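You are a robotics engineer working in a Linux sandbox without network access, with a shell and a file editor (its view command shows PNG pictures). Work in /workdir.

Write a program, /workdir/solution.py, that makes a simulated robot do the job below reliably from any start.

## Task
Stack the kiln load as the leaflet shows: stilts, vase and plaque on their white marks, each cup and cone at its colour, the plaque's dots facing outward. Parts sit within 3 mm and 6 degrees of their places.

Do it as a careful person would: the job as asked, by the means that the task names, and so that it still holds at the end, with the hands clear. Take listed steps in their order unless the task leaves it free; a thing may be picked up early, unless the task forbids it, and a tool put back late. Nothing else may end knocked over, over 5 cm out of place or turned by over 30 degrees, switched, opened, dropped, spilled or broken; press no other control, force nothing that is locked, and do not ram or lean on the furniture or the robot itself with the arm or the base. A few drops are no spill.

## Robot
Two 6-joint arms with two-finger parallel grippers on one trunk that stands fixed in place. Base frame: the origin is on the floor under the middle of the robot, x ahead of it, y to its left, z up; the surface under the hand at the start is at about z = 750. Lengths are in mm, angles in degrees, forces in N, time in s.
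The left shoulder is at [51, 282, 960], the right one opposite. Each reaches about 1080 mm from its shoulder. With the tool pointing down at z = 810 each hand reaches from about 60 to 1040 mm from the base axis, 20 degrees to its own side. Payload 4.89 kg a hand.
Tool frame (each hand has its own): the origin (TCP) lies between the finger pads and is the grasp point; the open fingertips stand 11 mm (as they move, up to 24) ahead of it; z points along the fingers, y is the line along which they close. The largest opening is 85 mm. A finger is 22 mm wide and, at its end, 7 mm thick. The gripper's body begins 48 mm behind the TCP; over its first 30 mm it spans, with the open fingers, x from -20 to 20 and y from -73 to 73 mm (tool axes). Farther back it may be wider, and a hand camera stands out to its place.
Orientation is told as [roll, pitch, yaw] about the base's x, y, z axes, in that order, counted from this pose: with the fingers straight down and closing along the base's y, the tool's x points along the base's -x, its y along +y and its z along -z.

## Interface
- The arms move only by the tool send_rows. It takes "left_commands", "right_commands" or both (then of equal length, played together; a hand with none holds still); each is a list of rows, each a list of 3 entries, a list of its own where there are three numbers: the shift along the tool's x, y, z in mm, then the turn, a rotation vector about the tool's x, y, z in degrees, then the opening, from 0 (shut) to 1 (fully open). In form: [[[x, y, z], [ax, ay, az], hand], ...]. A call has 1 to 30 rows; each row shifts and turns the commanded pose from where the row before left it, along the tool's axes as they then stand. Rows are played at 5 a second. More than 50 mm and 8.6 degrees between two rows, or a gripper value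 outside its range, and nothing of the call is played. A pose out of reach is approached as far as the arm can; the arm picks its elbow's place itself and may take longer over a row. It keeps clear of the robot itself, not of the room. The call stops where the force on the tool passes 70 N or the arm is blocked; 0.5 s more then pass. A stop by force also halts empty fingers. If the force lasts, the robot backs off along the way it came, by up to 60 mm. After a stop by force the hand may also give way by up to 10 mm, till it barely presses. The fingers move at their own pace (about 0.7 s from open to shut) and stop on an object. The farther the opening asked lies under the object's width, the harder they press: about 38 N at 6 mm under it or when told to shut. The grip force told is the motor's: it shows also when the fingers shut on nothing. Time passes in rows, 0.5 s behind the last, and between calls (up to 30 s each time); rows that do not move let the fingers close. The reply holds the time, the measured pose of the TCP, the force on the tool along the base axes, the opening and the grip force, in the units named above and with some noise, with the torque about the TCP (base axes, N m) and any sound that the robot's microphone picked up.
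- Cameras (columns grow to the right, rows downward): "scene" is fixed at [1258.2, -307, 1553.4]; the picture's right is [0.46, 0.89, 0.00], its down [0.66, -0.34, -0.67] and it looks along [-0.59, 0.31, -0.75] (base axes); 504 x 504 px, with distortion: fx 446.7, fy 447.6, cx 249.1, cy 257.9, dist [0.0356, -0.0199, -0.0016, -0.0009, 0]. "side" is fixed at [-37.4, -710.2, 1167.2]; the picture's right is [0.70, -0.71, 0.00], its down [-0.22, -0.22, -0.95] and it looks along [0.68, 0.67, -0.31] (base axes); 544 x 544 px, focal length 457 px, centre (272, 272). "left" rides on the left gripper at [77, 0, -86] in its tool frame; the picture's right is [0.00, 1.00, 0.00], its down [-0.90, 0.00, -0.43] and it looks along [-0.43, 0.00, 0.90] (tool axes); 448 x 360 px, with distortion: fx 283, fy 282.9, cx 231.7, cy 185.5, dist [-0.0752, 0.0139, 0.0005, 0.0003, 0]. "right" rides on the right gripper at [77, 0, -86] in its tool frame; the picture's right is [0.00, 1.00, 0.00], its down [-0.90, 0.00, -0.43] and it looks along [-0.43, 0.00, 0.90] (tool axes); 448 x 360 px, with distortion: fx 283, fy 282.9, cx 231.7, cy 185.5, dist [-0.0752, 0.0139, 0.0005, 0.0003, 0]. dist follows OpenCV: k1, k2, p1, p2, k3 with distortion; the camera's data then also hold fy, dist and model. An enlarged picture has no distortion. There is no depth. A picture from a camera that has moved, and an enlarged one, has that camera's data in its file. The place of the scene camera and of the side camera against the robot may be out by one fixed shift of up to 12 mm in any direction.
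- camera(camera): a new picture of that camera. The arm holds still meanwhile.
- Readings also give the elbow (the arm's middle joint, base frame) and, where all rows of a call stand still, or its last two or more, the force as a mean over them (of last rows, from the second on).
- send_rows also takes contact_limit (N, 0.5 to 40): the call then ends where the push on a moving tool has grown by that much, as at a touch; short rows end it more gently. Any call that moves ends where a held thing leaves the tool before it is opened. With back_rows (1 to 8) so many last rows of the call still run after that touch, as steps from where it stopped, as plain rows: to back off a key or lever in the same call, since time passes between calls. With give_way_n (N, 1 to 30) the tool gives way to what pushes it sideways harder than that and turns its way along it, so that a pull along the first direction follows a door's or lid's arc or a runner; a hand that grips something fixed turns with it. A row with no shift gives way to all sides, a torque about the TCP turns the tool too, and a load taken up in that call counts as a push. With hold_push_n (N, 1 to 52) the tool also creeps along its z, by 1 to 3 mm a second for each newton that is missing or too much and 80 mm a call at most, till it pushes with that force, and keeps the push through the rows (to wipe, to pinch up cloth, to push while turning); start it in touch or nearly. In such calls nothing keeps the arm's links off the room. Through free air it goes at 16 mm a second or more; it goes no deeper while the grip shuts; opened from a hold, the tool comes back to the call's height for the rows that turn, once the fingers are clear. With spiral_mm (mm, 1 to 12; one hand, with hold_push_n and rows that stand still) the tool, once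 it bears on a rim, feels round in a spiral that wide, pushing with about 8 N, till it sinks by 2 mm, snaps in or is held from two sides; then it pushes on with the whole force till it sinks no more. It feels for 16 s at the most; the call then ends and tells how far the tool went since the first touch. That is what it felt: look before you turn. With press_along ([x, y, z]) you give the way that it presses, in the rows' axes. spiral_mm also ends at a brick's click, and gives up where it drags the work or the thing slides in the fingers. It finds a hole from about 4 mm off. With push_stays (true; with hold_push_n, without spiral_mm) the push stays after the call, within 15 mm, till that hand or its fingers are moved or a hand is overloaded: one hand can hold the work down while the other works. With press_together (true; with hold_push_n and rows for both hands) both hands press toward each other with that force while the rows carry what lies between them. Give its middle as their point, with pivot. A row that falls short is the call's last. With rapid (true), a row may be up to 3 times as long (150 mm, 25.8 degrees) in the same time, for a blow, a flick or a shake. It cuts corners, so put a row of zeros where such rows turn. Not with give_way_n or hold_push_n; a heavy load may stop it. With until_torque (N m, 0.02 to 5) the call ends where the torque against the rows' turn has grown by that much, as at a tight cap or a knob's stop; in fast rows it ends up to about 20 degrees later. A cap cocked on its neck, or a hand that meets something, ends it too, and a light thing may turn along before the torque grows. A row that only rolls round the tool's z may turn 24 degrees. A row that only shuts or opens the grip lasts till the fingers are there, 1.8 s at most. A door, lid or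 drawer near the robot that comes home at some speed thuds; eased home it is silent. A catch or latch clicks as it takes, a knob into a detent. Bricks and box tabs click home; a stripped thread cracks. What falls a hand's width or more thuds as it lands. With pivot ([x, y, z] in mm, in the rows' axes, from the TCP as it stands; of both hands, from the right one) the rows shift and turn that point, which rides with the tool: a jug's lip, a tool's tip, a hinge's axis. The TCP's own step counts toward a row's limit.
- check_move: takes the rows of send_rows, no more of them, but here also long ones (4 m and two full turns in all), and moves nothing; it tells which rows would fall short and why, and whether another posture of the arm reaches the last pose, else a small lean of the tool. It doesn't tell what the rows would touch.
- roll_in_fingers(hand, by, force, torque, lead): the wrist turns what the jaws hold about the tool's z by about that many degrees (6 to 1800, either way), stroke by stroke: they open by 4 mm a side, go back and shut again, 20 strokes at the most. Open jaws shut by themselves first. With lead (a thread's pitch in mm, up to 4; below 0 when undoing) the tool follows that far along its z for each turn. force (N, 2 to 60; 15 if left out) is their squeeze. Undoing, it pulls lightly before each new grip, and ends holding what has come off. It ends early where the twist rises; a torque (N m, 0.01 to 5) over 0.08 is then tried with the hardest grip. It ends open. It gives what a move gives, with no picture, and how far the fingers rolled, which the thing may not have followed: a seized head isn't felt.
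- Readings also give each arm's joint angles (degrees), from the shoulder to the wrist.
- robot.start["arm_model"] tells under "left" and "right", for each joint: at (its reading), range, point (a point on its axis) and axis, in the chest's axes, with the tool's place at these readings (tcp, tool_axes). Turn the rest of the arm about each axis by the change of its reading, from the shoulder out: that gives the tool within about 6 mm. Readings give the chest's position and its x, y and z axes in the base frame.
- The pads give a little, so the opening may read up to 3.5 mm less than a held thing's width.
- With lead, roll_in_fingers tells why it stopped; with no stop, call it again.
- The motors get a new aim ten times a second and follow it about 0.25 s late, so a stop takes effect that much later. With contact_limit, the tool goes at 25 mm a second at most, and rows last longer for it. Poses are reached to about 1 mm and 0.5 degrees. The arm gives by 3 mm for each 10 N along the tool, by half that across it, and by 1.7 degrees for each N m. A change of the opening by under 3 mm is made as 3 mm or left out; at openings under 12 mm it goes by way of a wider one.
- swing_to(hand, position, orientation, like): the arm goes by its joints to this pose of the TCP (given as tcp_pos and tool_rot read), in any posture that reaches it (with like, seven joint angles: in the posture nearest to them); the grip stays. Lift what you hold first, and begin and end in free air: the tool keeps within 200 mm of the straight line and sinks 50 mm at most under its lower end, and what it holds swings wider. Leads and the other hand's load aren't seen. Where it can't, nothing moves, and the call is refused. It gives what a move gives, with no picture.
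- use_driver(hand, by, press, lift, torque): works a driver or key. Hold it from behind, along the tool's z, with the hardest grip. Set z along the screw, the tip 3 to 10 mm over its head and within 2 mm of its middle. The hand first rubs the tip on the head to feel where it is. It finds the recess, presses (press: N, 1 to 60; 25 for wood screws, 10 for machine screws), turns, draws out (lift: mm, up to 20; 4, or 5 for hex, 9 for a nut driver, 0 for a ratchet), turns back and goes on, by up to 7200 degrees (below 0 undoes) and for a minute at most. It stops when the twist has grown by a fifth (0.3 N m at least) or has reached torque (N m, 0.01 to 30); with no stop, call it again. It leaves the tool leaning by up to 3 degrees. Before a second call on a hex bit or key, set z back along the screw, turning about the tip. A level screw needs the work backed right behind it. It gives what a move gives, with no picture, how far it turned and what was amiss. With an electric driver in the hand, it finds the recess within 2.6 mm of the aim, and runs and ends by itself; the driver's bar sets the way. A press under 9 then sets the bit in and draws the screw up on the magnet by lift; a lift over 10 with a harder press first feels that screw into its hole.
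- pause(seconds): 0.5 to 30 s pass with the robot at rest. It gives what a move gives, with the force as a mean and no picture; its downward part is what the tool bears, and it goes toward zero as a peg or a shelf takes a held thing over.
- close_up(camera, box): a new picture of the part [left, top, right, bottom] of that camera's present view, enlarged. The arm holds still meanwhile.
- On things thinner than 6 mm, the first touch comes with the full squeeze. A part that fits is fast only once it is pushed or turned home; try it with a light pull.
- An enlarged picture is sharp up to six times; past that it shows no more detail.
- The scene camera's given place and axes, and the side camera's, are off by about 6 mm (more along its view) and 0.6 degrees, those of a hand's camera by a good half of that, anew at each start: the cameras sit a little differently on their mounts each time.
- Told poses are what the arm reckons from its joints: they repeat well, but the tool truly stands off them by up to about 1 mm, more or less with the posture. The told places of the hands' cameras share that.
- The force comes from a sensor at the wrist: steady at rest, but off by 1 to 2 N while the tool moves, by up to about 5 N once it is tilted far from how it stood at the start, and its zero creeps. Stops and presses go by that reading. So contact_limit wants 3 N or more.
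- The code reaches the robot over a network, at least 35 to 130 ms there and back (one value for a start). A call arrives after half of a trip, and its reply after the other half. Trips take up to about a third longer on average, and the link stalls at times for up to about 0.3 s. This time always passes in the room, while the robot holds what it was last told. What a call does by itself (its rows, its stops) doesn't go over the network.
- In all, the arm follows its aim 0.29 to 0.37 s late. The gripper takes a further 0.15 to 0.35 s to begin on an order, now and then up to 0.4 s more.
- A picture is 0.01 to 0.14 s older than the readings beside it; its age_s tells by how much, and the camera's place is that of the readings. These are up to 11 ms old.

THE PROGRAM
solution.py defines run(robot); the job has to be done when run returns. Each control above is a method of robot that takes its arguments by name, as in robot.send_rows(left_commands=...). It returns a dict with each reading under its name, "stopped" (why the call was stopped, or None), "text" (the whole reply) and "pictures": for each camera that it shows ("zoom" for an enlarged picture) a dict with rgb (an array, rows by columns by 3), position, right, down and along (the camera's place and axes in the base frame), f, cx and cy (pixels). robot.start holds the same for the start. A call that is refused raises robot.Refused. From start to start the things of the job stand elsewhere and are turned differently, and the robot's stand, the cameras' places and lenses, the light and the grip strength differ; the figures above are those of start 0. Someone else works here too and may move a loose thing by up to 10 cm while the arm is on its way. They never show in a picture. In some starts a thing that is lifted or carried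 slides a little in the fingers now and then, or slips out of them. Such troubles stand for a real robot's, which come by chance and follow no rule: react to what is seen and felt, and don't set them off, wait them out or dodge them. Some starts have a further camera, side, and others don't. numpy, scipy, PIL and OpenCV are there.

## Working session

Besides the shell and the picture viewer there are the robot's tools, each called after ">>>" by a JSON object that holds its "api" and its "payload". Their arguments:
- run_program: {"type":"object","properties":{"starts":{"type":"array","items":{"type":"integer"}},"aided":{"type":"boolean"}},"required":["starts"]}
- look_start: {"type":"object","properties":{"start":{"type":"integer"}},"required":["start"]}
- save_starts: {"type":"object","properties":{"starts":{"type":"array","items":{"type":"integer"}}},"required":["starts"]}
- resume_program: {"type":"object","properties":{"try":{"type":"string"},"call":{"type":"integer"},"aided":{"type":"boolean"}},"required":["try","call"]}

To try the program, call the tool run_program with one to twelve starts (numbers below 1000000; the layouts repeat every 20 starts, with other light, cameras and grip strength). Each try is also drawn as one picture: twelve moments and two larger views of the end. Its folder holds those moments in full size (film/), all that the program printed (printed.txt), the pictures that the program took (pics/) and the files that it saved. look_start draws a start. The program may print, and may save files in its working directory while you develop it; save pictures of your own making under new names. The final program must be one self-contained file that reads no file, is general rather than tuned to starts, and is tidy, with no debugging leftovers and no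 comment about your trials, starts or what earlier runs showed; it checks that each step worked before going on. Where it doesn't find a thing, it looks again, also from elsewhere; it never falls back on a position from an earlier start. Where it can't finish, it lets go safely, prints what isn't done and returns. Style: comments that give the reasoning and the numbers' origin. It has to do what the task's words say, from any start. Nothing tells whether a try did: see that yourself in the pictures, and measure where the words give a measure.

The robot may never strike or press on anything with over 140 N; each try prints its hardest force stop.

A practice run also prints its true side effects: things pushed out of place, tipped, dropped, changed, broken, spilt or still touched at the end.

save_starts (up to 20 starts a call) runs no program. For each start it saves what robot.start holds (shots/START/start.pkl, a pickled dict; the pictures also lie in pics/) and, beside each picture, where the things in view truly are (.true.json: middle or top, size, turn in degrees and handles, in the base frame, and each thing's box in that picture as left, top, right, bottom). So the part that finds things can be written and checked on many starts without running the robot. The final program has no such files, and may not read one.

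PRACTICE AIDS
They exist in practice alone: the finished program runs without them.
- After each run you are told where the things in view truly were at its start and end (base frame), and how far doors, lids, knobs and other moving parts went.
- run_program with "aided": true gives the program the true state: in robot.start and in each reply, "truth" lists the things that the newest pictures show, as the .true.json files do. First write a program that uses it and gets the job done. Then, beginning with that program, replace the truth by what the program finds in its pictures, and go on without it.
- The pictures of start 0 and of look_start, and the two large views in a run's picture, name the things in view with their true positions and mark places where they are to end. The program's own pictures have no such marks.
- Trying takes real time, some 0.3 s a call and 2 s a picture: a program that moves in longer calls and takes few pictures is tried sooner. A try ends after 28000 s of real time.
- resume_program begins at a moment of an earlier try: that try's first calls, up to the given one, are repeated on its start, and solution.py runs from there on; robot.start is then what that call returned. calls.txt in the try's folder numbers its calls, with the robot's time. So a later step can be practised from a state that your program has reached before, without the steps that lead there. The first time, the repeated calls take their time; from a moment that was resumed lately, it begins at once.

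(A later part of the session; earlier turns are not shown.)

```bash
cd /workdir && cat tmp/sum.py tmp/x_drop.py tmp/x_dev.py; python3 tmp/sum.py 024 130 | head -220
```

```text
# usage: sum.py runno : summary of logs + true end errors
import sys,glob,pickle,re,numpy as np
def check(T):
    tall=[t for t in T if t['name'].startswith('tall')]
    best=None
    for sx in (650,700,750,800):
        for sy in (0,100):
            G={'tall':[(0,52,820.5),(-80,-50,820.5),(80,-50,820.5)],'short':[(0,52,907),(-80,-50,907),(80,-50,907)],'stilt':[(-43,0,779),(43,0,779)],'pink cup':[(-43,0,811)],'blue cup':[(43,0,811)],'shelf':[(0,0,859.5)],'cover':[(0,0,938.5)],'vase':[(-68,32,890)],'plaque':[(0,-46,872)],'yellow':[(-30,-48,897)],'pink wit':[(0,-48,897)]}
            out=[]
            for t in T:
                k=[k for k in G if k in t['name']][0]; c=np.array(t['centre'])
                if 'wit' in t['name']:
                    a=np.radians(t['yaw']+90); c=c-2.33*np.array([np.cos(a),np.sin(a),0])
                e=min(np.linalg.norm(c-(sx+y,sy-x,z)) for x,y,z in G[k])
                per={'stilt':120,'yellow':120,'pink wit':120,'shelf':360,'cover':360,'plaque':360}.get(k)
                a=abs((t['yaw']+90+per/2)%per-per/2) if per else 0
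                out.append((e,max(a,t['tilt']),k))
            s=sum(min(o[0],30) for o in out)
            if best is None or s<best[0]: best=s,out
    out=best[1]; w=max(out); v=max(out,key=lambda o:o[1])
    bad=[f"{k}:{e:.0f}mm/{a:.0f}" for e,a,k in out if e>3 or a>6]
    return f"worst {w[2]} {w[0]:.1f}mm, {v[2]} {v[1]:.0f}deg "+('OK' if not bad else f'BAD({len(bad)}) '+' '.join(bad[:5]))
for d in sorted(glob.glob(f'/workdir/runs/{sys.argv[1]}_start*'),key=lambda d:int(d.split('start')[-1])):
    L=open(d+'/log.txt').read().splitlines()
    try: T=pickle.load(open(d+'/end.pkl','rb'))
    except Exception: T=[]
    print('==',d.split('/')[-1],L[-1],check(T) if T else '')
    name=''
    for i,l in enumerate(L):
        m=re.match(r'\[\d+ \d+\] (stilt|\w+ cup|\w+ prop|shelf|vase|plaque|\w+ cone|cover)$',l)
        if m: name=m.group(1)
        show=any(k in l for k in ('TROUBLE','REPLY','stop:','Error','STILL','NOTE'))
        v=re.search(r'\[([-\d\. e]+)\]',l.split(']',1)[-1]) if ('in hand' in l or 'down t' in l) else None
        if v:
            v=np.abs(np.array(v.group(1).split(),float))
            if 'in hand' in l and (v[:3].max()>2.6 or v[3:].max()>3.5): show=True
            if 'down t' in l and (v[2]>2 or v[:2].max()>1.5 or v[3:5].max()>3): show=True
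        q=re.search(r'q=([\d\.]+)',l)
        if q and float(q.group(1))<0.55: show=True
        o=re.search(r'(rests|inspected.*) off ([\d\.]+) spin ([\d\.]+)',l)
        if o and (float(o.group(2))>1.7 or float(o.group(3))>3.5): show=True
        if show: print('  ',name,'|',re.sub(' +',' ',l)[:int(sys.argv[2]) if len(sys.argv)>2 else 150])
# dev only: drops some parts on purpose, to exercise the recovery
SALT=1; NDROP=3; KINDS=['stilt','cup','tall','shelf','vase','plaque','cone','short','cover']
_lower=Job.lower
def lower(self,goal,place=None):
    arm,part,grasp,held=self.hold
    if not hasattr(self,'drops'):
        self.rng=np.random.default_rng([SALT,*np.abs(np.round(arm.robot.start['left_tcp_pos'])).astype(int)])
        self.drops=list(self.rng.choice(KINDS,NDROP,replace=False)); self.skip={k:self.rng.integers(3 if k in('tall','short','cone') else 2 if k in('cup','stilt') else 1) for k in self.drops}
        debug('NOTE drop list',*self.drops)
    kind=next((k for k in self.drops if k in part.name),None)
    if kind and place and self.skip[kind]: self.skip[kind]-=1
    elif kind and place:
        self.drops.remove(kind); poses=[arm.aim]
        for t in self.overhead(arm,shift(z=place.depth+18)@goal@inverse(held)): poses+=arm.route(poses[-1],t,48)
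        poses=poses[1:27]; k=int(self.rng.integers(2,len(poses))); poses=poses[:k+3]; rows=[]
        poses+=[poses[-1]]*(k+4-len(poses))
        for i,t in enumerate(poses):
            st=untwist(inverse(arm.aim)@t).tolist(); rows.append([st[:3],st[3:],0 if i<k else (grasp.width+(19 if part.shape in PLATES else 8))/85]); arm.aim=t
        debug(f'NOTE DROP {part.name} at row {k} of {len(poses)}',poses[min(k+1,len(poses)-1)][:3,3])
        arm.read(arm.robot.send_rows(**{f'{arm.side}_commands':rows})); arm.aim=arm.tool
        arm.set_grip(0)
        raise Trouble('dropped on purpose')
    _lower(self,goal,place)
Job.lower=lower

# ---- dev logging ----
import pickle, time, sys, traceback, builtins
LOG=[]; SEEN_T={}; STATE=dict(truth=[],clock=0,n=0)
_out=open('log.txt','w')
def print(*a):
    builtins.print(f"[{STATE['n']} {STATE['clock']:.0f}]",*a,file=_out,flush=True)
debug=print
class Spy:
    def __init__(s,r): s._r=r; s.start=r.start; s.Refused=r.Refused; STATE['truth']=r.start.get('truth',[])
    def __getattr__(s,n):
        f=getattr(s._r,n)
        def g(**k):
            rep=f(**k); STATE['n']+=1; STATE['clock']=rep.get('clock',STATE['clock'])
            if 'truth' in rep:
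                STATE['truth']=rep['truth']
                for t in rep['truth']:
                    old=SEEN_T.setdefault(t['name'],[]); c=np.array(t['centre'])
                    if not any(np.linalg.norm(c-o['centre'])<2.5 and abs(t.get('tilt',0)-o.get('tilt',0))<2 for o in old):
                        if STATE['n']>30: print('      TRUE',t['name'],t['centre'],'yaw',t.get('yaw'),'tilt',t.get('tilt'))
                        old.append(t)
            if rep.get('stopped') and 'contact_limit' not in k or 'sound' in rep['text'].lower() or 'spiral_mm' in k:
                print('      REPLY',n,rep.get('stopped'),{a:b for a,b in rep.items() if not a.startswith(('left_','right_','chest','pict','truth','text','clock','stopped'))},rep['text'][:200].replace('\n',' | '))
            elif rep.get('stopped') and 'as much as was asked' not in rep['stopped']: print('      stop:',rep['stopped'])
            return rep
        return g
_look=Arm.look
def look(self,points=None):
    v=_look(self,points)
    LOG.append(dict(tag=sys._getframe(1).f_code.co_name,n=STATE['n'],side=self.side,rgb=np.uint8(v.rgb),f=v.f,c=v.centre,told=v.told,tool=v.tool,opening=self.opening,mount=self.mount,wood=self.wood,truth=STATE['truth'],fits=[]))
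    v.log=LOG[-1]
    return v
Arm.look=look
_fit=fit
NAMES={v:k for k,v in list(globals().items()) if isinstance(v,Shape)}
def fit(views,shape,guess,play,others=(),frame=None,**k):
    r=_fit(views,shape,guess,play,others,frame,**k)
    if len(views)==1 and sys._getframe(1).f_code.co_name not in('calibrate',):
        views[0].log['fits'].append(dict(shape=NAMES.get(shape),guess=np.reshape(guess,(-1,4,4))[0],play=play,frame=frame,at=r[0],q=r[1],others=[(NAMES.get(s),a) for s,a in others]))
    return r
KEYS=[('stilt','stilt'),('tall','tall'),('short','short'),('cup','cup'),('cone','witness'),('vase','vase'),('plaque','plaque'),('shelf','shelf'),('cover','cover')]
def run(robot):
    np.set_printoptions(precision=1,suppress=True,linewidth=200)
    job=Job(Spy(robot)); t0=time.process_time()
    try: job.run()
    except Exception:
        print(traceback.format_exc()); builtins.print('CRASH',traceback.format_exc()[-300:])
    finally:
        for e in LOG:
            a=job.arms[e['side']=='right']; e['mount']=a.mount; e['offset']=a.offset; e['told_mount']=a.told_mount; e['wood']=a.wood
        pickle.dump(LOG,open('log.pkl','wb')); pickle.dump(STATE['truth'],open('end.pkl','wb'))
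        print('cpu',time.process_time()-t0)
        builtins.print('placed',17-len(job.table.loose()))
== 024_start0 [707 1383] cpu 351.49091604100005 worst yellow 1.7mm, plaque 1deg OK
   stilt | [61 128] NOTE drop list cone short cover
   tall prop | [181 341] gripped q=0.52 opening 27.6 force [-0.9 0.4 0.8] moved [-0.2 -0. 0. 0. 0. 0. ]
   yellow cone | [274 514] NOTE DROP yellow cone at row 6 of 10 [ 554.4 -282.9 952.5]
   yellow cone | [276 519] TROUBLE Looking again, because dropped on purpose.
   yellow cone | [315 582] NOTE studied yellow cone q=0.95 like 1.00 middle [ 563.9 -249.7 756.9] lean 90
   yellow cone | [315 582] NOTE drags 0.0 to [ 570.6 -258.2 783.9] with right
   yellow cone | [329 626] NOTE studied yellow cone q=0.97 like 1.00 middle [ 573.5 -249.4 756.7] lean 90
   yellow cone | [336 644] NOTE sets aside yellow cone to [421.2 82. 750. ] lean 0
   short prop | [430 824] NOTE DROP short prop at row 5 of 9 [ 479.7 -22.2 1022.4]
   short prop | [432 828] TROUBLE Looking again, because dropped on purpose.
   short prop | [471 893] NOTE studied short prop q=0.92 like 0.94 middle [477. -83.1 764. ] lean 91
   short prop | [478 913] NOTE sets aside short prop to [460. -36.8 764. ] lean 90
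   short prop | [494 944] NOTE studied short prop q=0.89 like 0.94 middle [458.6 -80.3 763.9] lean 90
   short prop | [500 958] NOTE sets aside short prop to [540. 0. 750.] lean 0
   cover | [558 1063] NOTE DROP cover at row 14 of 18 [ 704.9 -0.4 1008. ]
   cover | [560 1069] TROUBLE Looking again, because dropped on purpose.
   cover | [587 1106] NOTE plate cover q=0.75 at [698.1 16.4 764.7] lean 43
   cover | [587 1106] TROUBLE Looking again, because no hand has room to take the cover.
   cover | [613 1171] NOTE plate cover q=0.49 at [725. -32.9 780. ] lean 24
   cover | [613 1171] TROUBLE Looking again, because no hand has room to take the cover.
   cover | [639 1236] NOTE plate cover q=0.90 at [708.5 -19.6 949.9] lean 1
== 024_start2 [536 1058] cpu 164.520219857 worst short 1.4mm, plaque 1deg OK
   stilt | [59 120] NOTE drop list stilt tall shelf
   stilt | [78 148] NOTE DROP stilt at row 2 of 6 [630.2 326.4 847.6]
   stilt | [80 152] TROUBLE Looking again, because dropped on purpose.
   stilt | [119 224] NOTE studied stilt q=0.85 like 0.91 middle [631.3 326.8 758.9] lean 0
   tall prop | [209 407] NOTE DROP tall prop at row 3 of 7 [568. 171.3 948.9]
   tall prop | [211 411] TROUBLE Looking again, because dropped on purpose.
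   tall prop | [250 484] NOTE studied tall prop q=0.83 like 0.77 middle [569.7 174.5 800.3] lean 0
   shelf | [298 580] NOTE DROP shelf at row 5 of 9 [ 832.9 274.2 1042. ]
   shelf | [300 585] TROUBLE Looking again, because dropped on purpose.
   shelf | [326 622] NOTE plate shelf q=0.89 at [829.6 275.5 771.2] lean 0
   vase | [375 758] rests off 1.8 spin 0.0 [ 1.7 -0.4]
== 024_start7 [569 1084] cpu 163.81015519299999 worst tall 1.1mm, plaque 1deg OK
   stilt | [59 119] NOTE drop list short shelf tall
   stilt | [89 164] rests off 0.2 spin 8.7 [-0.1 0.1]
   tall prop | [162 302] gripped q=0.45 opening 28.0 force [ 0.2 -0.2 0.2] moved [0.5 0.2 0. 0. 0. 0. ]
   tall prop | [179 328] NOTE DROP tall prop at row 5 of 9 [560.8 86.6 948.9]
   tall prop | [181 332] TROUBLE Looking again, because dropped on purpose.
   tall prop | [220 403] NOTE studied tall prop q=0.81 like 0.69 middle [522.1 90.8 801. ] lean 0
   shelf | [268 499] NOTE DROP shelf at row 6 of 10 [775.9 154.1 929.2]
   shelf | [270 504] TROUBLE Looking again, because dropped on purpose.
   shelf | [296 541] NOTE plate shelf q=0.91 at [793.2 206.4 771.7] lean 0
   short prop | [436 840] NOTE DROP short prop at row 4 of 8 [ 570.1 25.8 1011.1]
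   short prop | [438 844] TROUBLE Looking again, because dropped on purpose.
   short prop | [477 911] NOTE studied short prop q=0.82 like 0.94 middle [545.7 73.5 764.6] lean 90
   short prop | [483 928] NOTE sets aside short prop to [440. 180. 750.] lean 0
== 024_start13 [482 868] cpu 61.476309896000004 worst yellow 497.2mm, tall 111deg BAD(12) tall:169mm/0 tall:119mm/0 tall:67mm/111 short:380mm/0 short:162mm/0
   stilt | [59 121] NOTE drop list cone stilt tall
   stilt | [78 149] NOTE DROP stilt at row 4 of 8 [616.7 202.2 848.3]
   stilt | [80 153] TROUBLE Looking again, because dropped on purpose.
   stilt | [119 224] NOTE studied stilt q=0.76 like 0.92 middle [611.2 233.8 759.6] lean 0
   tall prop | [192 371] NOTE DROP tall prop at row 10 of 14 [702.1 0.5 949.1]
   tall prop | [194 377] TROUBLE Looking again, because dropped on purpose.
   tall prop | [226 428] inspected blue cup q=0.93 off 3.1 spin 0.0 [-0.5 3.1]
   tall prop | [233 449] NOTE studied tall prop q=0.90 like 0.83 middle [744.6 24.4 774.9] lean 111
   tall prop | [257 498] TROUBLE Looking again, because no hand has room to take the tall prop.
   tall prop | [289 549] TROUBLE Looking again, because no hand has room to take the tall prop.
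   tall prop | [321 602] TROUBLE Looking again, because no hand has room to take the tall prop.
   tall prop | [353 655] TROUBLE Looking again, because no hand has room to take the tall prop.
   tall prop | [385 706] TROUBLE Looking again, because no hand has room to take the tall prop.
   tall prop | [417 759] TROUBLE Looking again, because no hand has room to take the tall prop.
   tall prop | [449 812] TROUBLE Looking again, because no hand has room to take the tall prop.
   tall prop | [481 863] TROUBLE Looking again, because no hand has room to take the tall prop.
== 024_start15 [776 1450] cpu 140.286854417 worst yellow 2.4mm, stilt 1deg OK
   stilt | [61 130] NOTE drop list cone tall vase
   pink cup | [101 200] measured pink cup q=0.01 moved [1.7 2.9 0. 0. 0. 0. ]
   pink cup | [101 200] TROUBLE Looking again, because the pink cup is not where it was.
   pink cup | [139 265] NOTE studied pink cup q=0.81 like 0.99 middle [362.7 349. 772.5] lean 0
   tall prop | [186 356] gripped q=0.51 opening 27.5 force [ 0.4 -0.8 0.1] moved [-0.7 1. 0. 0. 0. 0. ]
   tall prop | [204 387] NOTE DROP tall prop at row 8 of 12 [648.4 79.9 949.2]
   tall prop | [206 392] TROUBLE Looking again, because dropped on purpose.
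   tall prop | [244 456] NOTE studied tall prop q=0.29 like 0.18 middle [ 921.7 -381. 811.1] lean 152
   tall prop | [251 479] NOTE studied tall prop q=0.83 like 0.60 middle [648.5 80.9 819.8] lean 0
   tall prop | [257 494] gripped q=0.44 opening 28.1 force [ 0.4 -0.6 -0.1] moved [0.3 0.8 0. 0. 0. 0. ]
   vase | [306 595] NOTE DROP vase at row 6 of 10 [ 510.7 -256.3 934.7]
   vase | [308 600] TROUBLE Looking again, because dropped on purpose.
   vase | [347 662] NOTE studied vase q=0.68 like 0.79 middle [ 437.8 -330.1 775.9] lean 180
   vase | [353 681] gripped q=0.50 opening 40.5 force [ 0.4 -0.9 -0.1] moved [-0.9 0.1 0. 0. 0. 0. ]
   vase | [353 681] NOTE sets aside vase to [540. 0. 803.3] lean 180
   vase | [369 714] NOTE studied vase q=0.61 like 1.00 middle [539.6 0.2 775.8] lean 180
   vase | [372 733] measured vase q=0.54 moved [0.2 2.4 0. 0. 0. 0. ]
   vase | [376 740] gripped q=0.47 opening 41.3 force [ 0.9 -0.9 0.2] moved [-0.8 0.4 0. 0. 0. 0. ]
   vase | [376 740] NOTE sets aside vase to [483.1 -66.7 770.9] lean 90
   vase | [378 744] in hand q=0.34 rival 0.72 open 40.8 change [ -0.7 0.1 5.1 3.5 -22.5 -0.5]
   vase | [378 744] NOTE rival [ 1.5 0.1 -0.8 3.2 -35.2 -0.4]
   vase | [381 748] down touched True off [-1.3 0.9 26.5 18.8 0.7 1.4] force [-0.2 -0.6 -1.1]
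   vase | [385 752] down touched True off [-0.3 2.3 30.6 18. 1.1 1.3] force [-0.8 -1.3 -0.6]
   vase | [387 754] stop: stopped in row 3 (right hand): the force on the tool passed its limit at 70 N (the readings are from after the sto
   vase | [389 756] down touched True off [ 0.6 3.2 36.4 16.6 1.2 1. ] force [-5.1 -1.5 7.7]
   vase | [393 760] down touched True off [ 0. 3.2 41.5 15.3 1.1 0.2] force [-9.7 -3.4 24.1]
   vase | [397 764] down touched True off [ 2.7 3.4 42.5 15.5 0.8 0.1] force [ 3.7 0.2 -14.8]
   vase | [401 768] down touched True off [ 1.8 3.1 48.5 13.3 0.9 0.2] force [-4.1 -4. 21.7]
   vase | [402 769] TROUBLE Looking again, because the vase does not go down onto its seat.
   vase | [443 844] NOTE studied vase q=0.80 like 0.85 middle [ 399.3 -177.6 769.2] lean 103
   vase | [449 860] NOTE sets aside vase to [483.1 -66.7 770.9] lean 90
   vase | [451 864] in hand q=0.78 rival 0.79 open 40.8 change [0. 0.1 0.1 7.3 0.5 0.5]
   vase | [464 886] NOTE studied vase q=0.82 like 0.85 middle [460.4 -80. 769.8] lean 89
   vase | [470 903] gripped q=0.41 opening 41.3 force [ 0.1 -1.5 0.9] moved [-0.8 -0. 0.7 0. 0. 0. ]
   vase | [470 903] NOTE sets aside vase to [ 400. -180. 750.] lean 0
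   vase | [472 908] NOTE rival [ 0.8 0. 1.6 -0.2 0. -0. ]
   yellow cone | [530 1002] NOTE DROP yellow cone at row 10 of 14 [ 718.7 -193.5 952.7]
   yellow cone | [532 1007] TROUBLE Looking again, because dropped on purpose.
   yellow cone | [571 1072] NOTE studied yellow cone q=0.91 like 0.54 middle [ 602.3 -235. 756.5] lean 90
   yellow cone | [578 1088] NOTE sets aside yellow cone to [542. 1.2 750. ] lean 0
   yellow cone | [579 1092] REPLY send_rows stopped in row 16 (right hand): the held thing left the tool; the commanded pose is now the measured on
   yellow cone | [579 1092] TROUBLE Looking again, because the right arm was stopped: stopped in row 16 (right hand): the held thing left the tool;
   yellow cone | [618 1156] NOTE studied yellow cone q=0.92 like 0.86 middle [562.4 -95.5 756.8] lean 89
   yellow cone | [626 1178] NOTE sets aside yellow cone to [457.9 81.2 750. ] lean 0
   yellow cone | [632 1192] down touched True off [-0.1 0.2 5.1 -0.2 -0.1 -0.3] force [ 1.4 3. -0.5]
   yellow cone | [637 1198] down touched True off [ 0.6 -0. 4.9 0.5 0.2 0.1] force [0.8 3.1 0.1]
   short prop | [706 1327] gripped q=0.52 opening 27.5 force [ 0.9 0.1 -0.5] moved [-0.9 -0.8 0. 0. 0. 0. ]
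== 024_start16 [585 1272] cpu 237.49795702 worst vase 531.4mm, plaque 34deg BAD(14) tall:292mm/0 tall:164mm/0 tall:246mm/0 short:230mm/0 short:152mm/0
   stilt | [59 112] NOTE drop list stilt plaque tall
   stilt | [76 136] NOTE DROP stilt at row 9 of 13 [799.7 -43.3 848.1]
   stilt | [78 141] TROUBLE Looking again, because dropped on purpose.
   stilt | [116 203] NOTE studied stilt q=0.20 like 0.29 middle [1023.2 -427.3 759.8] lean 167
   stilt | [123 226] NOTE studied stilt q=0.61 like -0.04 middle [725. 344.4 789.7] lean 174
   stilt | [130 249] NOTE studied stilt q=0.27 like 0.21 middle [1013.1 -53.4 782.8] lean 121
   stilt | [136 266] NOTE studied stilt q=0.66 like -0.01 middle [798.3 -43. 779.3] lean 0
   stilt | [136 266] TROUBLE Looking again, because the stilt was not found.
   stilt | [175 340] NOTE studied stilt q=0.61 like -0.04 middle [725.2 344.4 789.2] lean 174
   stilt | [181 352] NOTE studied stilt q=0.17 like 0.27 middle [1030.3 392. 777.7] lean 90
   stilt | [188 376] NOTE studied stilt q=0.43 like -0.01 middle [795.1 -42.2 778.2] lean 165
   stilt | [188 376] TROUBLE Looking again, because the stilt was not found.
   stilt | [227 448] NOTE studied stilt q=0.62 like -0.05 middle [725. 344.8 789.2] lean 175
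   stilt | [233 465] NOTE studied stilt q=0.61 like 0.01 middle [724.5 343.7 789. ] lean 175
   stilt | [239 479] NOTE studied stilt q=0.56 like 0.21 middle [606. 431.8 785.5] lean 178
   stilt | [246 501] NOTE studied stilt q=0.45 like -0.00 middle [795.3 -44.1 778.1] lean 165
   stilt | [246 501] TROUBLE Looking again, because the stilt was not found.
   stilt | [284 569] NOTE studied stilt q=0.20 like 0.32 middle [1023.8 -427.3 759.7] lean 164
   stilt | [291 593] NOTE studied stilt q=0.46 like 0.19 middle [722.7 344.9 788.5] lean 156
   stilt | [298 616] NOTE studied stilt q=0.27 like 0.19 middle [1012.9 -53.6 782.9] lean 121
   stilt | [304 634] NOTE studied stilt q=0.35 like -0.00 middle [795.5 -43.7 777.6] lean 162
   stilt | [304 634] TROUBLE Looking again, because the stilt was not found.
   stilt | [343 709] NOTE studied stilt q=0.45 like -0.09 middle [723.9 344.5 795.3] lean 3
   stilt | [350 732] NOTE studied stilt q=0.31 like 0.07 middle [1008.2 -264.1 779.6] lean 60
   stilt | [357 752] NOTE studied stilt q=0.17 like 0.30 middle [1027. 392.4 778.6] lean 81
   stilt | [364 776] NOTE studied stilt q=0.30 like 0.00 middle [791.5 -42.2 770.7] lean 169
   stilt | [364 776] TROUBLE Looking again, because the stilt was not found.
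   stilt | [403 850] NOTE studied stilt q=0.63 like -0.05 middle [724.9 345. 789.3] lean 174
   stilt | [409 864] NOTE studied stilt q=0.39 like 0.36 middle [603.9 430.4 782.7] lean 164
   stilt | [416 887] NOTE studied stilt q=0.42 like -0.02 middle [796.6 -45.2 775.7] lean 162
   stilt | [416 887] TROUBLE Looking again, because the stilt was not found.
   stilt | [454 954] NOTE studied stilt q=0.18 like 0.33 middle [1023.8 -428.8 758.8] lean 165
   stilt | [461 978] NOTE studied stilt q=0.47 like 0.13 middle [725.3 345.2 791.9] lean 5
   stilt | [467 994] NOTE studied stilt q=0.65 like -0.05 middle [725. 344.5 789.4] lean 175
   stilt | [474 1018] NOTE studied stilt q=0.29 like 0.19 middle [1013. -53.5 782.8] lean 121
   stilt | [480 1035] NOTE studied stilt q=0.27 like -0.01 middle [804.2 -36.4 764.2] lean 173
   stilt | [480 1035] TROUBLE Looking again, because the stilt was not found.
   stilt | [519 1109] NOTE studied stilt q=0.63 like -0.04 middle [725. 344.3 789.3] lean 175
   stilt | [526 1132] NOTE studied stilt q=0.31 like 0.33 middle [1002. -255.9 773.3] lean 62
   stilt | [532 1149] NOTE studied stilt q=0.37 like -0.00 middle [799.1 -44.5 782.8] lean 14
   stilt | [532 1149] TROUBLE Looking again, because the stilt was not found.
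   stilt | [571 1222] NOTE studied stilt q=0.44 like 0.10 middle [725.3 344.8 792. ] lean 5
   stilt | [577 1239] NOTE studied stilt q=0.62 like -0.03 middle [725.2 344.3 788.9] lean 177
   stilt | [584 1262] NOTE studied stilt q=0.36 like -0.01 middle [795.7 -43. 783.8] lean 22
   stilt | [584 1262] TROUBLE Looking again, because the stilt was not found.
== 024_start19 [1252 2385] cpu 345.48319179 worst cover 329.8mm, cover 9deg BAD(4) short:245mm/0 short:175mm/0 short:318mm/0 cover:330mm/9
    | [58 127] NOTE studied tall prop q=0.35 like 0.32 middle [1019.7 -128.7 777. ] lean 86
    | [64 144] NOTE studied tall prop q=0.21 like 0.10 middle [ 962.1 -611.8 767.7] lean 89
    | [71 165] NOTE studied tall prop q=0.80 like 0.19 middle [965.3 74.2 800.2] lean 0
   stilt | [79 181] NOTE drop list cone tall shelf
   tall prop | [182 366] NOTE DROP tall prop at row 7 of 11 [750.7 79.8 949. ]
   tall prop | [184 371] TROUBLE Looking again, because dropped on purpose.
   tall prop | [223 443] NOTE studied tall prop q=0.83 like 0.67 middle [733.5 65.4 820.5] lean 0
   shelf | [271 538] NOTE DROP shelf at row 10 of 14 [810.3 11.5 929. ]
   shelf | [273 544] TROUBLE Looking again, because dropped on purpose.
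   shelf | [299 581] NOTE plate shelf q=0.87 at [854.2 61.9 777.6] lean 14
   shelf | [348 694] NOTE inspected pink cup q=0.23
   shelf | [348 694] NOTE inspected blue cup q=0.23
   shelf | [348 694] NOTE inspected tall prop q=0.20
   shelf | [348 694] NOTE inspected tall prop q=0.20
   shelf | [348 694] NOTE inspected tall prop q=0.28
   shelf | [354 708] NOTE studied blue cup q=0.93 like 0.73 middle [786.5 -90.8 792.9] lean 0
   shelf | [361 734] NOTE studied pink cup q=0.72 like 0.86 middle [588.7 19.3 775.1] lean 92
   shelf | [367 756] NOTE studied tall prop q=0.84 like 0.83 middle [504.5 195.3 764.4] lean 90
   shelf | [374 782] NOTE studied tall prop q=0.82 like 0.65 middle [ 673.5 -106.8 763.9] lean 90
   shelf | [380 802] NOTE studied tall prop q=0.84 like 0.87 middle [841.7 -68.2 783.3] lean 90
   pink cup | [386 820] gripped q=0.41 opening 49.2 force [-1.2 1. 0.4] moved [-0.7 0. 0.3 0. 0. 0. ]
   pink cup | [386 820] NOTE sets aside pink cup to [ 420. -220. 750.] lean 0
   pink cup | [388 825] in hand q=0.50 rival 0.99 open 48.4 change [-0. -0.1 -2.9 1.3 -2.6 -0. ]
   pink cup | [388 825] NOTE rival [ 3.3 -0.6 1.3 -0.6 1.6 -0. ]
   pink cup | [409 864] down touched False off [ 0.1 0.3 -7.7 -0.3 -0.1 -0.2] force [0. 0.3 0.2]
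   pink cup | [415 872] down touched False off [ 0.8 0. -7. 0.3 -0.1 -0.2] force [0. 0.2 0.2]
   pink cup | [421 880] down touched False off [ 0.9 0.5 -7.4 -0.2 -0.1 -0.2] force [ 0.5 0.3 -0.2]
   pink cup | [427 888] down touched False off [-0.3 0.8 -8.1 0.3 -0.1 -0.2] force [0.1 0. 0.5]
   pink cup | [433 896] down touched False off [-1.5 0. -7.6 -0.2 0.4 -0.2] force [0.2 0.4 0. ]
   pink cup | [439 904] down touched False off [-0.1 -1.9 -7.8 0.2 -0.1 -0.2] force [-0.2 0.4 0.4]
   pink cup | [440 906] TROUBLE Looking again, because the pink cup does not go down onto its seat.
   pink cup | [475 968] NOTE inspected stilt q=0.34
   pink cup | [475 968] inspected stilt q=0.70 off 7.0 spin 2.3 [-6.2 3.4]
   pink cup | [482 987] NOTE studied pink cup q=0.90 like 0.96 middle [580.2 40. 773.3] lean 0
   pink cup | [488 1007] NOTE studied stilt q=0.69 like 0.86 middle [740.8 10.1 779.2] lean 0
   stilt | [514 1060] NOTE sets aside blue cup to [640. 140. 750.] lean 0
   tall prop | [595 1202] NOTE sets aside tall prop to [580. 40. 750.] lean 0
   tall prop | [630 1275] NOTE sets aside tall prop to [ 480. -240. 750.] lean 0
   tall prop | [631 1277] REPLY send_rows stopped in row 6 (right hand): the held thing left the tool; the commanded pose is now the measured one
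   tall prop | [631 1277] TROUBLE Looking again, because the right arm was stopped: stopped in row 6 (right hand): the held thing left the tool; 
   tall prop | [670 1347] NOTE studied tall prop q=0.85 like 0.58 middle [ 657.3 -116.1 763.8] lean 90
   tall prop | [677 1369] NOTE sets aside short prop to [460. 20. 750.] lean 0
   tall prop | [694 1403] NOTE sets aside tall prop to [ 560. -160. 750.] lean 0
   tall prop | [699 1412] down touched True off [-0.2 -0.7 16.4 -0. 0.4 0.1] force [1. 3.3 4.3]
   tall prop | [703 1416] down touched True off [-0.1 0.2 16.4 -0.2 -0.4 0.1] force [2. 3.5 4.2]
   tall prop | [707 1420] down touched True off [ 1. 0.4 16.4 -0. 0.1 -0.2] force [0.6 3.4 3.8]
   tall prop | [711 1424] down touched True off [-0.4 -0.2 16.5 -0.1 0.1 0.3] force [0.8 3.4 3.7]
   tall prop | [715 1428] down touched True off [-0.6 0.2 16.3 -0. -0.1 -0.3] force [0.3 3.4 4.1]
   tall prop | [719 1432] down touched True off [ 0.7 0.2 16.3 -0.1 -0.1 0.3] force [1.1 4.2 4.2]
   tall prop | [720 1433] TROUBLE Looking again, because the tall prop does not go down onto its seat.
   tall prop | [761 1507] NOTE studied tall prop q=0.35 like 0.13 middle [1030.6 -135.1 760.9] lean 97
   tall prop | [767 1522] NOTE studied tall prop q=0.31 like 0.38 middle [1031.7 -290.9 765.1] lean 92
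   tall prop | [773 1539] NOTE studied tall prop q=0.77 like 0.68 middle [640.3 -60.1 817. ] lean 0
   tall prop | [786 1568] down touched True off [-0.2 -0. 23.4 -0. 0.1 0. ] force [1.5 0.5 0.1]
   tall prop | [791 1572] down touched True off [-0.2 -0.5 23.5 -0.4 -0.1 -0. ] force [ 1.4 -0.1 0.2]
   tall prop | [796 1576] down touched True off [ 0.3 0.3 23.3 0.1 0.2 0. ] force [ 1.3 0.6 -0.3]
   tall prop | [801 1581] down touched True off [-0. -0.1 23.3 0.2 -0.2 -0.1] force [1.9 0.9 0.3]
   tall prop | [806 1585] down touched True off [-0.6 -0.5 23.4 -0.2 0.2 0.5] force [ 1.7 0.3 -0.4]
   tall prop | [811 1589] down touched True off [ 0.2 0.1 23.2 0.1 -0.4 -0.1] force [1.6 0.8 0.2]
   tall prop | [812 1590] TROUBLE Looking again, because the tall prop does not go down onto its seat.
```

```bash
cd /workdir && cat src/10_geometry.py src/20_parts.py src/30_views.py
```

```text
import collections
import copy
import functools
import itertools

import cv2
import numpy as np
from scipy.optimize import least_squares
from scipy.spatial import ConvexHull
from scipy.spatial.transform import Rotation

TABLE = 750.0  # height of the table top, from the robot's description


class Trouble(Exception):
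    """A step did not work; the message says what was seen or felt."""


# ---------------------------------------------------------------------------------------
# Poses are 4 x 4 matrices; lengths are in mm and angles in degrees throughout.
# ---------------------------------------------------------------------------------------

def pose(rotation, position=(0, 0, 0)):
    out = np.eye(4)
    out[:3, :3], out[:3, 3] = rotation, position
    return out


def shift(x=0.0, y=0.0, z=0.0):
    return pose(np.eye(3), (x, y, z))


def turn(axis, degrees):
    return pose(Rotation.from_euler(axis, degrees, degrees=True).as_matrix())


def twist(six):
    """The pose given by a shift and a rotation vector."""
    return pose(Rotation.from_rotvec(six[3:], degrees=True).as_matrix(), six[:3])


def untwist(matrix):
    return np.r_[matrix[:3, 3], Rotation.from_matrix(matrix[:3, :3]).as_rotvec(degrees=True)]


def inverse(matrix):
    return pose(matrix[:3, :3].T, -matrix[:3, :3].T @ matrix[:3, 3])


def moved(matrix, points):
    return np.asarray(points) @ matrix[:3, :3].T + matrix[:3, 3]


def wrap(angle, period=360.0):
    return (angle + period / 2) % period - period / 2


def heading(vector):
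    return np.degrees(np.arctan2(vector[1], vector[0]))


def lean(matrix):
    """The angle between a pose's z axis and the vertical, 0 when upright."""
    return np.degrees(np.arccos(np.clip(matrix[2, 2], -1, 1)))


def level(matrix):
    """The same place and heading, standing exactly upright."""
    return shift(*matrix[:3, 3]) @ turn("z", heading(matrix[:3, 0]))


def circle(radius, z, x=0.0, y=0.0, corners=36, first=0.0):
    angles = np.radians(first + np.arange(corners) * 360 / corners)
    return np.c_[x + radius * np.cos(angles), y + radius * np.sin(angles), np.full(corners, z)]


def triangle(side, z, x=0.0, y=0.0):
    """An equilateral triangle about its centroid, with a corner along +y."""
    return circle(side / np.sqrt(3), z, x, y, corners=3, first=90)


def rectangle(length, width, z, y=0.0):
    return np.array([[a * length / 2, y + b * width / 2, z]
                     for a, b in ((1, 1), (-1, 1), (-1, -1), (1, -1))])


def box(xs, ys, zs):
    return np.array(list(itertools.product(xs, ys, zs)), float)


def lathe(profile, x=0.0, y=0.0):
    return np.vstack([circle(radius, z, x, y) for radius, z in profile])


def dotted(loop, spacing):
    """Evenly spaced points along a closed polygon, and the direction at each."""
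    steps = np.roll(loop, -1, axis=0) - loop
    lengths = np.linalg.norm(steps, axis=1)
    ends = np.cumsum(lengths)
    count = max(3, int(ends[-1] / spacing))
    along = (np.arange(count) + 0.5) * ends[-1] / count
    edge = np.searchsorted(ends, along)
    directions = steps[edge] / lengths[edge, None]
    return loop[edge] + directions * (along - ends[edge] + lengths[edge])[:, None], directions


class Shape:
    """A body as a union of convex pieces, with the lines that show on its surface."""

    def __init__(self, pieces, lines=()):
        self.pieces, self.lines = list(pieces), list(lines)
        self.planes = [np.unique(ConvexHull(p).equations.round(4), axis=0) for p in self.pieces]
        self.points = np.vstack(self.pieces)
        low, high = self.points.min(axis=0), self.points.max(axis=0)
        self.height = high[2]
        self.middle = (low + high) / 2
        self.radius = np.linalg.norm(self.points - self.middle, axis=1).max()

    def hides(self, eye, points, margin):
        """Which points the body, grown by the margin, hides from the eye (body frame)."""
        hidden = np.zeros(len(points), bool)
        rays = points - eye
        share = np.clip(rays @ (self.middle - eye) / (rays ** 2).sum(axis=1), 0, 1)
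        miss = np.linalg.norm(eye + share[:, None] * rays - self.middle, axis=1)
        near = miss < self.radius + 3 * abs(margin)
        for planes in self.planes if near.any() else ():
            outside = planes[:, :3] @ eye + planes[:, 3] - margin
            rate = rays[near] @ planes[:, :3].T
            crossing = -outside / np.where(rate == 0, 1e-9, rate)
            enters = np.where(rate < 0, crossing, 0).max(axis=1)
            leaves = np.where(rate >= 0, crossing, 1).min(axis=1)
            hidden[near] |= np.maximum(enters, 0) < np.minimum(leaves, 1)
        return hidden


# ---------------------------------------------------------------------------------------
# The kit. Sizes were measured in enlarged pictures. A part's origin is the middle of its
# foot; seen from the kiln's front, x points to the right and y to the back.
# ---------------------------------------------------------------------------------------

POSTS = ((0.0, 52.0), (-80.0, -50.0), (80.0, -50.0))  # pegs, props and the plates' holes
RINGS = ((-43.0, 0.0), (43.0, 0.0))                   # the cups' marks on the slab
VASE_MARK = (-68.0, 32.0)                             # the shelf's two white marks
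PLAQUE_MARK = (0.0, -46.0)
FINGER_HOLES = ((-27.0, 5.0), (27.0, 5.0))            # a plate is lifted by the web between
SOCKETS = ((-30.0, -2.0), (0.0, -2.0), (30.0, -2.0))  # in the plaque, corners to the back
SLAB_TOP, PLATE_TOP, SOCKET_FLOOR, RACK_FLOOR = 20.0, 9.0, 6.0, 4.0
TALL, SHORT, SPIGOT = 85.0, 70.0, 16.0                # the props' shoulders, and what is above


def plate(marks=()):
    holes = ([circle(6.7, PLATE_TOP, *at) for at in POSTS]
             + [circle(15.3, PLATE_TOP, *at) for at in FINGER_HOLES])
    return Shape([box((-99.9, 99.9), (-69.9, 69.9), (0, PLATE_TOP))],
                 [rectangle(199.8, 139.8, PLATE_TOP), *holes, *marks])


def prop(shoulder):
    rim, top = shoulder - 0.4, shoulder + SPIGOT + 0.4
    return Shape([lathe([(13.4, 0), (14, 0.6), (14, rim)]),
                  lathe([(6, rim), (6, top - 2), (4, top)])],
                 [circle(14, rim), circle(4, top), circle(13.4, 0)])


def cone():
    foot, waist, tip = triangle(16.2, 0), triangle(16.4, 30), triangle(5.3, 54)
    ridges = [np.array([a[k], b[k]]) for a, b in ((foot, waist), (waist, tip)) for k in range(3)]
    return Shape([np.vstack([foot, waist, tip])], [tip, foot, *ridges])


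SLAB = Shape([box((-99.9, 99.9), (-69.9, 69.9), (0, 19))]
             + [lathe([(5.8, 19.5), (5.8, 24.5), (4, 26.5)], *at) for at in POSTS],
             [circle(r, SLAB_TOP, *at) for at in RINGS for r in (27.2, 32)]
             + [rectangle(199.8, 139.8, 19)] + [circle(4, 26.5, *at) for at in POSTS])
SHELF = plate([circle(22.2, PLATE_TOP + 0.3, *VASE_MARK), circle(26.8, PLATE_TOP + 0.3, *VASE_MARK),
               rectangle(94, 34, PLATE_TOP + 0.3, PLAQUE_MARK[1])])
COVER = plate()
STAND = Shape([box((x - 7, x + 7), (-62, 62), (0, 22)) for x in (-58, 58)])  # under a waiting plate
RACK = Shape([box((-65, 65), (-19, 19), (0, 12))],
             [rectangle(130, 38, 12)] + [circle(10.3, 12, x) for x in (-44, 0, 44)])
STILT = Shape([lathe([(23.3, 0), (24, 1), (24, 11.2), (21, 14.2)])]
              + [lathe([(3, 14.2), (1.1, 18)], *at) for at in circle(13.5, 0, corners=3)[:, :2]],
              [circle(21, 14.2), circle(24, 11.2), circle(23.3, 0)])
CUP = Shape([lathe([(22.2, 0), (25, 4.4), (26.5, 22.7), (24.5, 46.5)])],
            [circle(20.9, 46.5), circle(24.5, 46.5), circle(22.2, 0)])
VASE = Shape([lathe([(16.3, 0), (20, 4.3), (20.9, 22.5), (19.6, 27.3), (12.6, 41)]),
              lathe([(4.7, 33), (14, 52.3), (12.5, 53.3)])],
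             [circle(14, 52.3), circle(12.5, 53.3), circle(16.3, 0)])
PLAQUE = Shape([box((-45, 45), (-15, 15), (0, 16.2))],
               [rectangle(90, 30, z) for z in (16.2, 0)]
               + [triangle(22.8, 16.2, *at) for at in SOCKETS])
TALL_PROP, SHORT_PROP, CONE = prop(TALL), prop(SHORT), cone()

ROUND, PLATES = (TALL_PROP, SHORT_PROP, CUP, VASE), (SHELF, COVER)

# The ways in which a shape can rest, by how many quarter turns in the fingers set it upright.
UPRIGHT, ON_SIDE, UPSIDE_DOWN = np.eye(4), turn("x", 90), turn("x", 180)
RESTS = {shape: [[UPRIGHT], [ON_SIDE]] for shape in (TALL_PROP, SHORT_PROP, CONE)}
RESTS |= {shape: [[UPRIGHT], [ON_SIDE], [UPSIDE_DOWN]] for shape in (STILT, CUP, VASE)}
RESTS |= {shape: [[UPRIGHT]] for shape in PLATES}
RESTS[PLAQUE] = [[UPRIGHT], [turn("y", 90), turn("y", -90)], [ON_SIDE, turn("x", -90), UPSIDE_DOWN]]


def resting(shape, attitude):
    """A shape in some attitude, with its middle over the origin and its lowest point at 0."""
    middle = moved(attitude, shape.middle)
    return shift(-middle[0], -middle[1], -moved(attitude, shape.points)[:, 2].min()) @ attitude


def turns_to_right(shape, at):
    """How many quarter turns a part is from upright."""
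    return max((attitude[2, :3] @ at[2, :3], turns)
               for turns, attitudes in enumerate(RESTS[shape]) for attitude in attitudes)[1]


def tip_reach(opening):
    """How far the fingertips stand ahead of the TCP: they swing on links of 57 mm."""
    return 24.2 - 57 + np.sqrt(57 ** 2 - (opening / 2 - 6) ** 2)


@functools.cache
def fingers(opening):
    """Both fingers in the tool frame, as the other hand's camera shows them from two sides."""
    pad, tip = opening / 2, tip_reach(opening)
    pieces = []
    for side in (1, -1):
        for sections in (((11, pad, pad + 7, tip), (11, pad, pad + 13, tip - 12),
                          (11, pad, pad + 13, tip - 40)),
                         ((14, pad, pad + 32, tip - 41), (14, 30, 61 + pad / 5, -90)),
                         ((20, pad, pad + 14, tip - 38), (20, 5, 20, -80))):
            pieces.append(np.vstack([box((-half, half), (side * inner, side * outer), [z])
                                     for half, inner, outer, z in sections]))
    return Shape(pieces)


HAND_BODY = Shape([box((-20, 20), (-38, 38), (-47, -95)),       # palm
                   lathe([(39, -95), (39, -240)]),              # body and force sensor
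                   box((38, 98), (-22, 22), (-81, -114)),       # camera
                   box((-55, -28), (-19, 19), (-81, -120))])    # connector


# ---------------------------------------------------------------------------------------
# Pictures, and measuring a body in them by its edges
# ---------------------------------------------------------------------------------------

# The share of a body's edges that must show for it to count as seen. A part that is there
# shows 0.45 to 0.95 of them, one that has been moved away about 0.1.
SEEN = 0.33


class View:
    """An undistorted picture from a hand's camera, with the hand that shows in it."""

    def __init__(self, picture, camera, opening):
        self.rgb = picture["rgb"].astype(np.float32)
        self.size = np.array(self.rgb.shape[1::-1])
        self.f, self.centre = picture["f"], np.array([picture["cx"], picture["cy"]])
        self.told, self.camera, self.reading = camera_pose(picture), camera, camera.reading
        self.hand = fingers(round(opening))
        red, green, blue = cv2.split(cv2.GaussianBlur(self.rgb, (0, 0), 0.8))
        # Colour differences count double: shadows change the brightness but not the hue.
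        self.channels = cv2.merge([(red + green + blue) / 3, 2 * (red - green), 2 * (green - blue)])

    @property
    def pose(self):
        return self.camera.offset @ self.told @ self.camera.mount

    @property
    def tool(self):
        return self.camera.offset @ self.told @ inverse(self.camera.told_mount)

    def project(self, points, camera=None):
        local = moved(inverse(self.pose if camera is None else camera), points)
        return self.centre + self.f * local[..., :2] / np.maximum(local[..., 2:], 1)

    def scale(self, point):
        """Pixels to the millimetre at a point."""
        return self.f / max(moved(inverse(self.pose), point)[2], 1)

    def shows(self, points, bodies=()):
        """Which points lie in the picture, clear of the hand and of these (shape, pose)."""
        pixels = self.project(points)
        seen = ((pixels > 3) & (pixels < self.size - 4)).all(axis=1)
        for shape, at, margin in [(self.hand, self.tool, 1.5), *((s, a, -0.3) for s, a in bodies)]:
            back = inverse(at)
            seen[seen] = ~shape.hides(moved(back, self.pose[:3, 3]), moved(back, points[seen]),
                                      margin)
        return seen

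    def outline(self, shape, at):
        """Each piece's silhouette, as a loop of points in the body's frame."""
        return [piece[cv2.convexHull(self.project(moved(at, piece)).astype(np.float32),
                                     returnPoints=False)[:, 0]] for piece in shape.pieces]


def camera_pose(picture):
    axes = np.column_stack([picture["right"], picture["down"], picture["along"]])
    return pose(Rotation.from_matrix(axes).as_matrix(), picture["position"])


def sample(image, pixels):
    pixels = np.float32(pixels)
    return cv2.remap(image, pixels[..., 0], pixels[..., 1], cv2.INTER_LINEAR,
                     borderMode=cv2.BORDER_REPLICATE)


class Edges:
    """What a view shows across the lines where a body at some pose would have its edges."""

    def __init__(self, view, shape, at, others, reach):
        self.view = view
        self.scale = view.scale(moved(at, shape.middle))
        loops = view.outline(shape, at) + shape.lines
        points, directions = (np.vstack(a) for a in
                              zip(*(dotted(loop, max(1.0, 6 / self.scale)) for loop in loops)))
        seen = view.shows(moved(at, points), [(shape, at), *others])
        self.points = points[seen]
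        self.pixels = view.project(moved(at, self.points))
        along = view.project(moved(at, self.points + 0.1 * directions[seen])) - self.pixels
        along /= np.linalg.norm(along, axis=1, keepdims=True) + 1e-9
        self.normals = along[:, ::-1] * (1, -1)
        self.half = int(reach * self.scale) + 4
        self.strength = np.zeros((len(self.points), 2 * self.half + 1), np.float32)
        if len(self.points):
            across = np.arange(-self.half - 1, self.half + 2)[:, None] * self.normals[:, None]
            # Averaging along the edge takes out the camera's grain.
            profile = np.mean([sample(view.channels, (self.pixels + k * along)[:, None] + across)
                               for k in (-3, -1.5, 0, 1.5, 3)], axis=0)
            self.strength = np.linalg.norm(profile[:, 2:] - profile[:, :-2], axis=2) / 2
        # An edge stands out from the slope around it, which a shadow's soft rim doesn't.
        # Grain leaves about 1 grey level a pixel, so from 2.5 on it counts as half sure.
        floor = cv2.morphologyEx(self.strength, cv2.MORPH_OPEN, np.ones((1, 11), np.uint8)) \
            if len(self.points) else 0
        sharp = (self.strength - floor) ** 2
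        self.sureness = sharp / (sharp + 2.5 ** 2)

    def offsets(self, at, camera=None):
        """How far, in pixels across each line, the edges move when the body stands at `at`."""
        pixels = self.view.project(moved(at, self.points), camera)
        return ((pixels - self.pixels) * self.normals).sum(axis=1)

    def nearest(self, spread):
        """The best edge near each line: its offset in pixels, and how sure it is."""
        left, mid, right = self.strength[:, :-2], self.strength[:, 1:-1], self.strength[:, 2:]
        steps = np.arange(1 - self.half, self.half)
        weight = (self.sureness[:, 1:-1] * ((mid >= left) & (mid > right))
                  * np.exp(-0.5 * (steps / spread) ** 2))
        best = np.arange(len(mid)), (weight * mid ** 0.3).argmax(axis=1)
        bend = np.minimum(left[best] - 2 * mid[best] + right[best], -1e-6)
        return steps[best[1]] + np.clip((left[best] - right[best]) / (2 * bend), -1, 1), weight[best]


class Trial:
    """One guess at a body's pose, to be bettered against some views.

    `play` tells how far the guess may be out along and about the axes of `frame`.
    """

    def __init__(self, views, shape, guess, play, others, frame):
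        self.views, self.shape, self.guess, self.others = views, shape, guess, others
        self.frame = shift(*moved(guess, shape.middle)) if frame is None else frame
        self.free = np.flatnonzero(play)
        self.play = np.array(play, float)[self.free]
        self.values, self.coarse = np.zeros(len(self.free)), 1.0

    def placed(self, values):
        six = np.zeros(6)
        six[self.free] = values
        return self.frame @ twist(six) @ inverse(self.frame) @ self.guess

    def edges(self, reach):
        edges = (Edges(view, self.shape, self.placed(self.values), self.others, reach)
                 for view in self.views)
        return [e for e in edges if len(e.points) > 10]

    def search(self):
        """Try all poses within the play; return the share of edges that the best one meets."""
        ends = [moved(self.placed(end), self.shape.points) for end in np.diag(self.play)]
        edges = self.edges(np.linalg.norm(np.linalg.norm(
            ends - moved(self.guess, self.shape.points), axis=2).max(axis=1)))
        if not edges:
            return 0.0
        rates = [np.array([e.offsets(self.placed(0.1 * unit)) * 10
                           for unit in np.eye(len(self.free))]) for e in edges]
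        # The grid is as fine as 2 pixels where 6000 poses allow it.
        counts = self.play * np.sqrt((np.hstack(rates) ** 2).mean(axis=1)) / 2
        while np.prod(2 * (counts / self.coarse).round() + 1) > 6000:
            self.coarse *= 1.15
        grid = np.array(list(itertools.product(*(
            np.arange(-n, n + 1) * p / max(n, 1)
            for p, n in zip(self.play, (counts / self.coarse).round())))))
        votes = 0
        for e, rate in zip(edges, rates):
            soft = cv2.GaussianBlur(e.sureness, (0, 1), 0.8 * self.coarse)
            index = np.clip((grid @ rate).round().astype(int) + e.half, 0, 2 * e.half)
            votes = votes + soft[np.arange(len(soft)), index].sum(axis=1)
        self.values = grid[np.argmax(votes)]
        return votes.max() / sum(len(e.points) for e in edges)

    def polish(self):
        """Draw the pose onto the nearest edges; return it, and the share that confirm it."""
        scale = min(view.scale(moved(self.guess, self.shape.middle)) for view in self.views)
        for spread in (3.0 * self.coarse, 2.5, 1.5):
            edges = self.edges(2.5 * spread / scale)
            if not edges:
                return self.guess, 0.0
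            found = [e.nearest(spread) for e in edges]

            def misfit(values):
                at = self.placed(values)
                return np.concatenate([(e.offsets(at) - offset) * np.sqrt(weight)
                                       for e, (offset, weight) in zip(edges, found)]
                                      + [0.5 * values / self.play])

            self.values = least_squares(misfit, self.values, loss="cauchy", f_scale=spread / 3,
                                        max_nfev=15).x
        at = self.placed(self.values)
        return at, np.concatenate([weight * (abs(e.offsets(at) - offset) < 1.5)
                                   for e, (offset, weight) in zip(edges, found)]).mean()


def fit(views, shape, guesses, play, others=(), frame=None):
    """Measure a body from one or more guesses: its pose, and the share of edges confirmed.

    Without a frame, the play counts along and about the base's axes, at the body's middle.
    """
    trials = [Trial(views, shape, guess, play, others, frame)
              for guess in np.reshape(guesses, (-1, 4, 4))]
    trials.sort(key=lambda trial: -trial.search())
    return max((trial.polish() for trial in trials[:4]), key=lambda result: result[1])


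def spikes_turn(view, at):
    """The turn that brings a stilt's model onto its three dark spikes."""
    grey = [sample(view.channels, view.project(moved(at, circle(r, 15.5, corners=120)))[None])[0, :, 0]
            for r in (8, 13.5, 19)]
    dark = np.log((grey[0] + grey[2]) / 2 + 4) - np.log(grey[1] + 4)
    return turn("z", 3 * np.argmax(np.convolve(np.tile(dark, 3), np.hanning(11), "same")[120:240]
                                   .reshape(3, 40).sum(axis=0)))


def calibrate(camera, views, slab):
    """Find how a camera really sits on its hand from views of the slab; return the slab.

    The told mount is out by about 4 mm and 0.4 degrees. Views from several sides and
    heights agree on one place for the slab only with the true mount.
    """
    poses = [fit([view], SLAB, slab, (9, 9, 4, 0, 0, 3))[0] for view in views]
    spread = np.r_[[4.0] * 3, [0.4] * 3, 20, 20, 2, 10]
    values = np.r_[untwist(camera.mount), np.zeros(4)]

    def placed(trial):
        return slab @ shift(*trial[6:9]) @ turn("z", trial[9])

    for window in (3.0, 2.0, 1.5):
        edges = [Edges(view, SLAB, at, (), 3) for view, at in zip(views, poses)]
        found = [e.nearest(window) for e in edges]

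        def misfit(trial):
            # Edges count in tenths: those of one view share that view's error of pose.
            return np.concatenate(
                [(e.offsets(placed(trial), e.view.told @ twist(trial[:6])) - offset)
                 * np.sqrt(weight) for e, (offset, weight) in zip(edges, found)]
                + [2 * trial / spread])

        values = least_squares(misfit, values, loss="soft_l1", x_scale=spread).x
        camera.mount = twist(values[:6])
        poses = [fit([view], SLAB, placed(values), (1, 1, 1, 0, 0, 0.5))[0] for view in views]
    scatter = max(np.linalg.norm((at - placed(values))[:2, 3]) for at in poses)
    return placed(values), scatter
```

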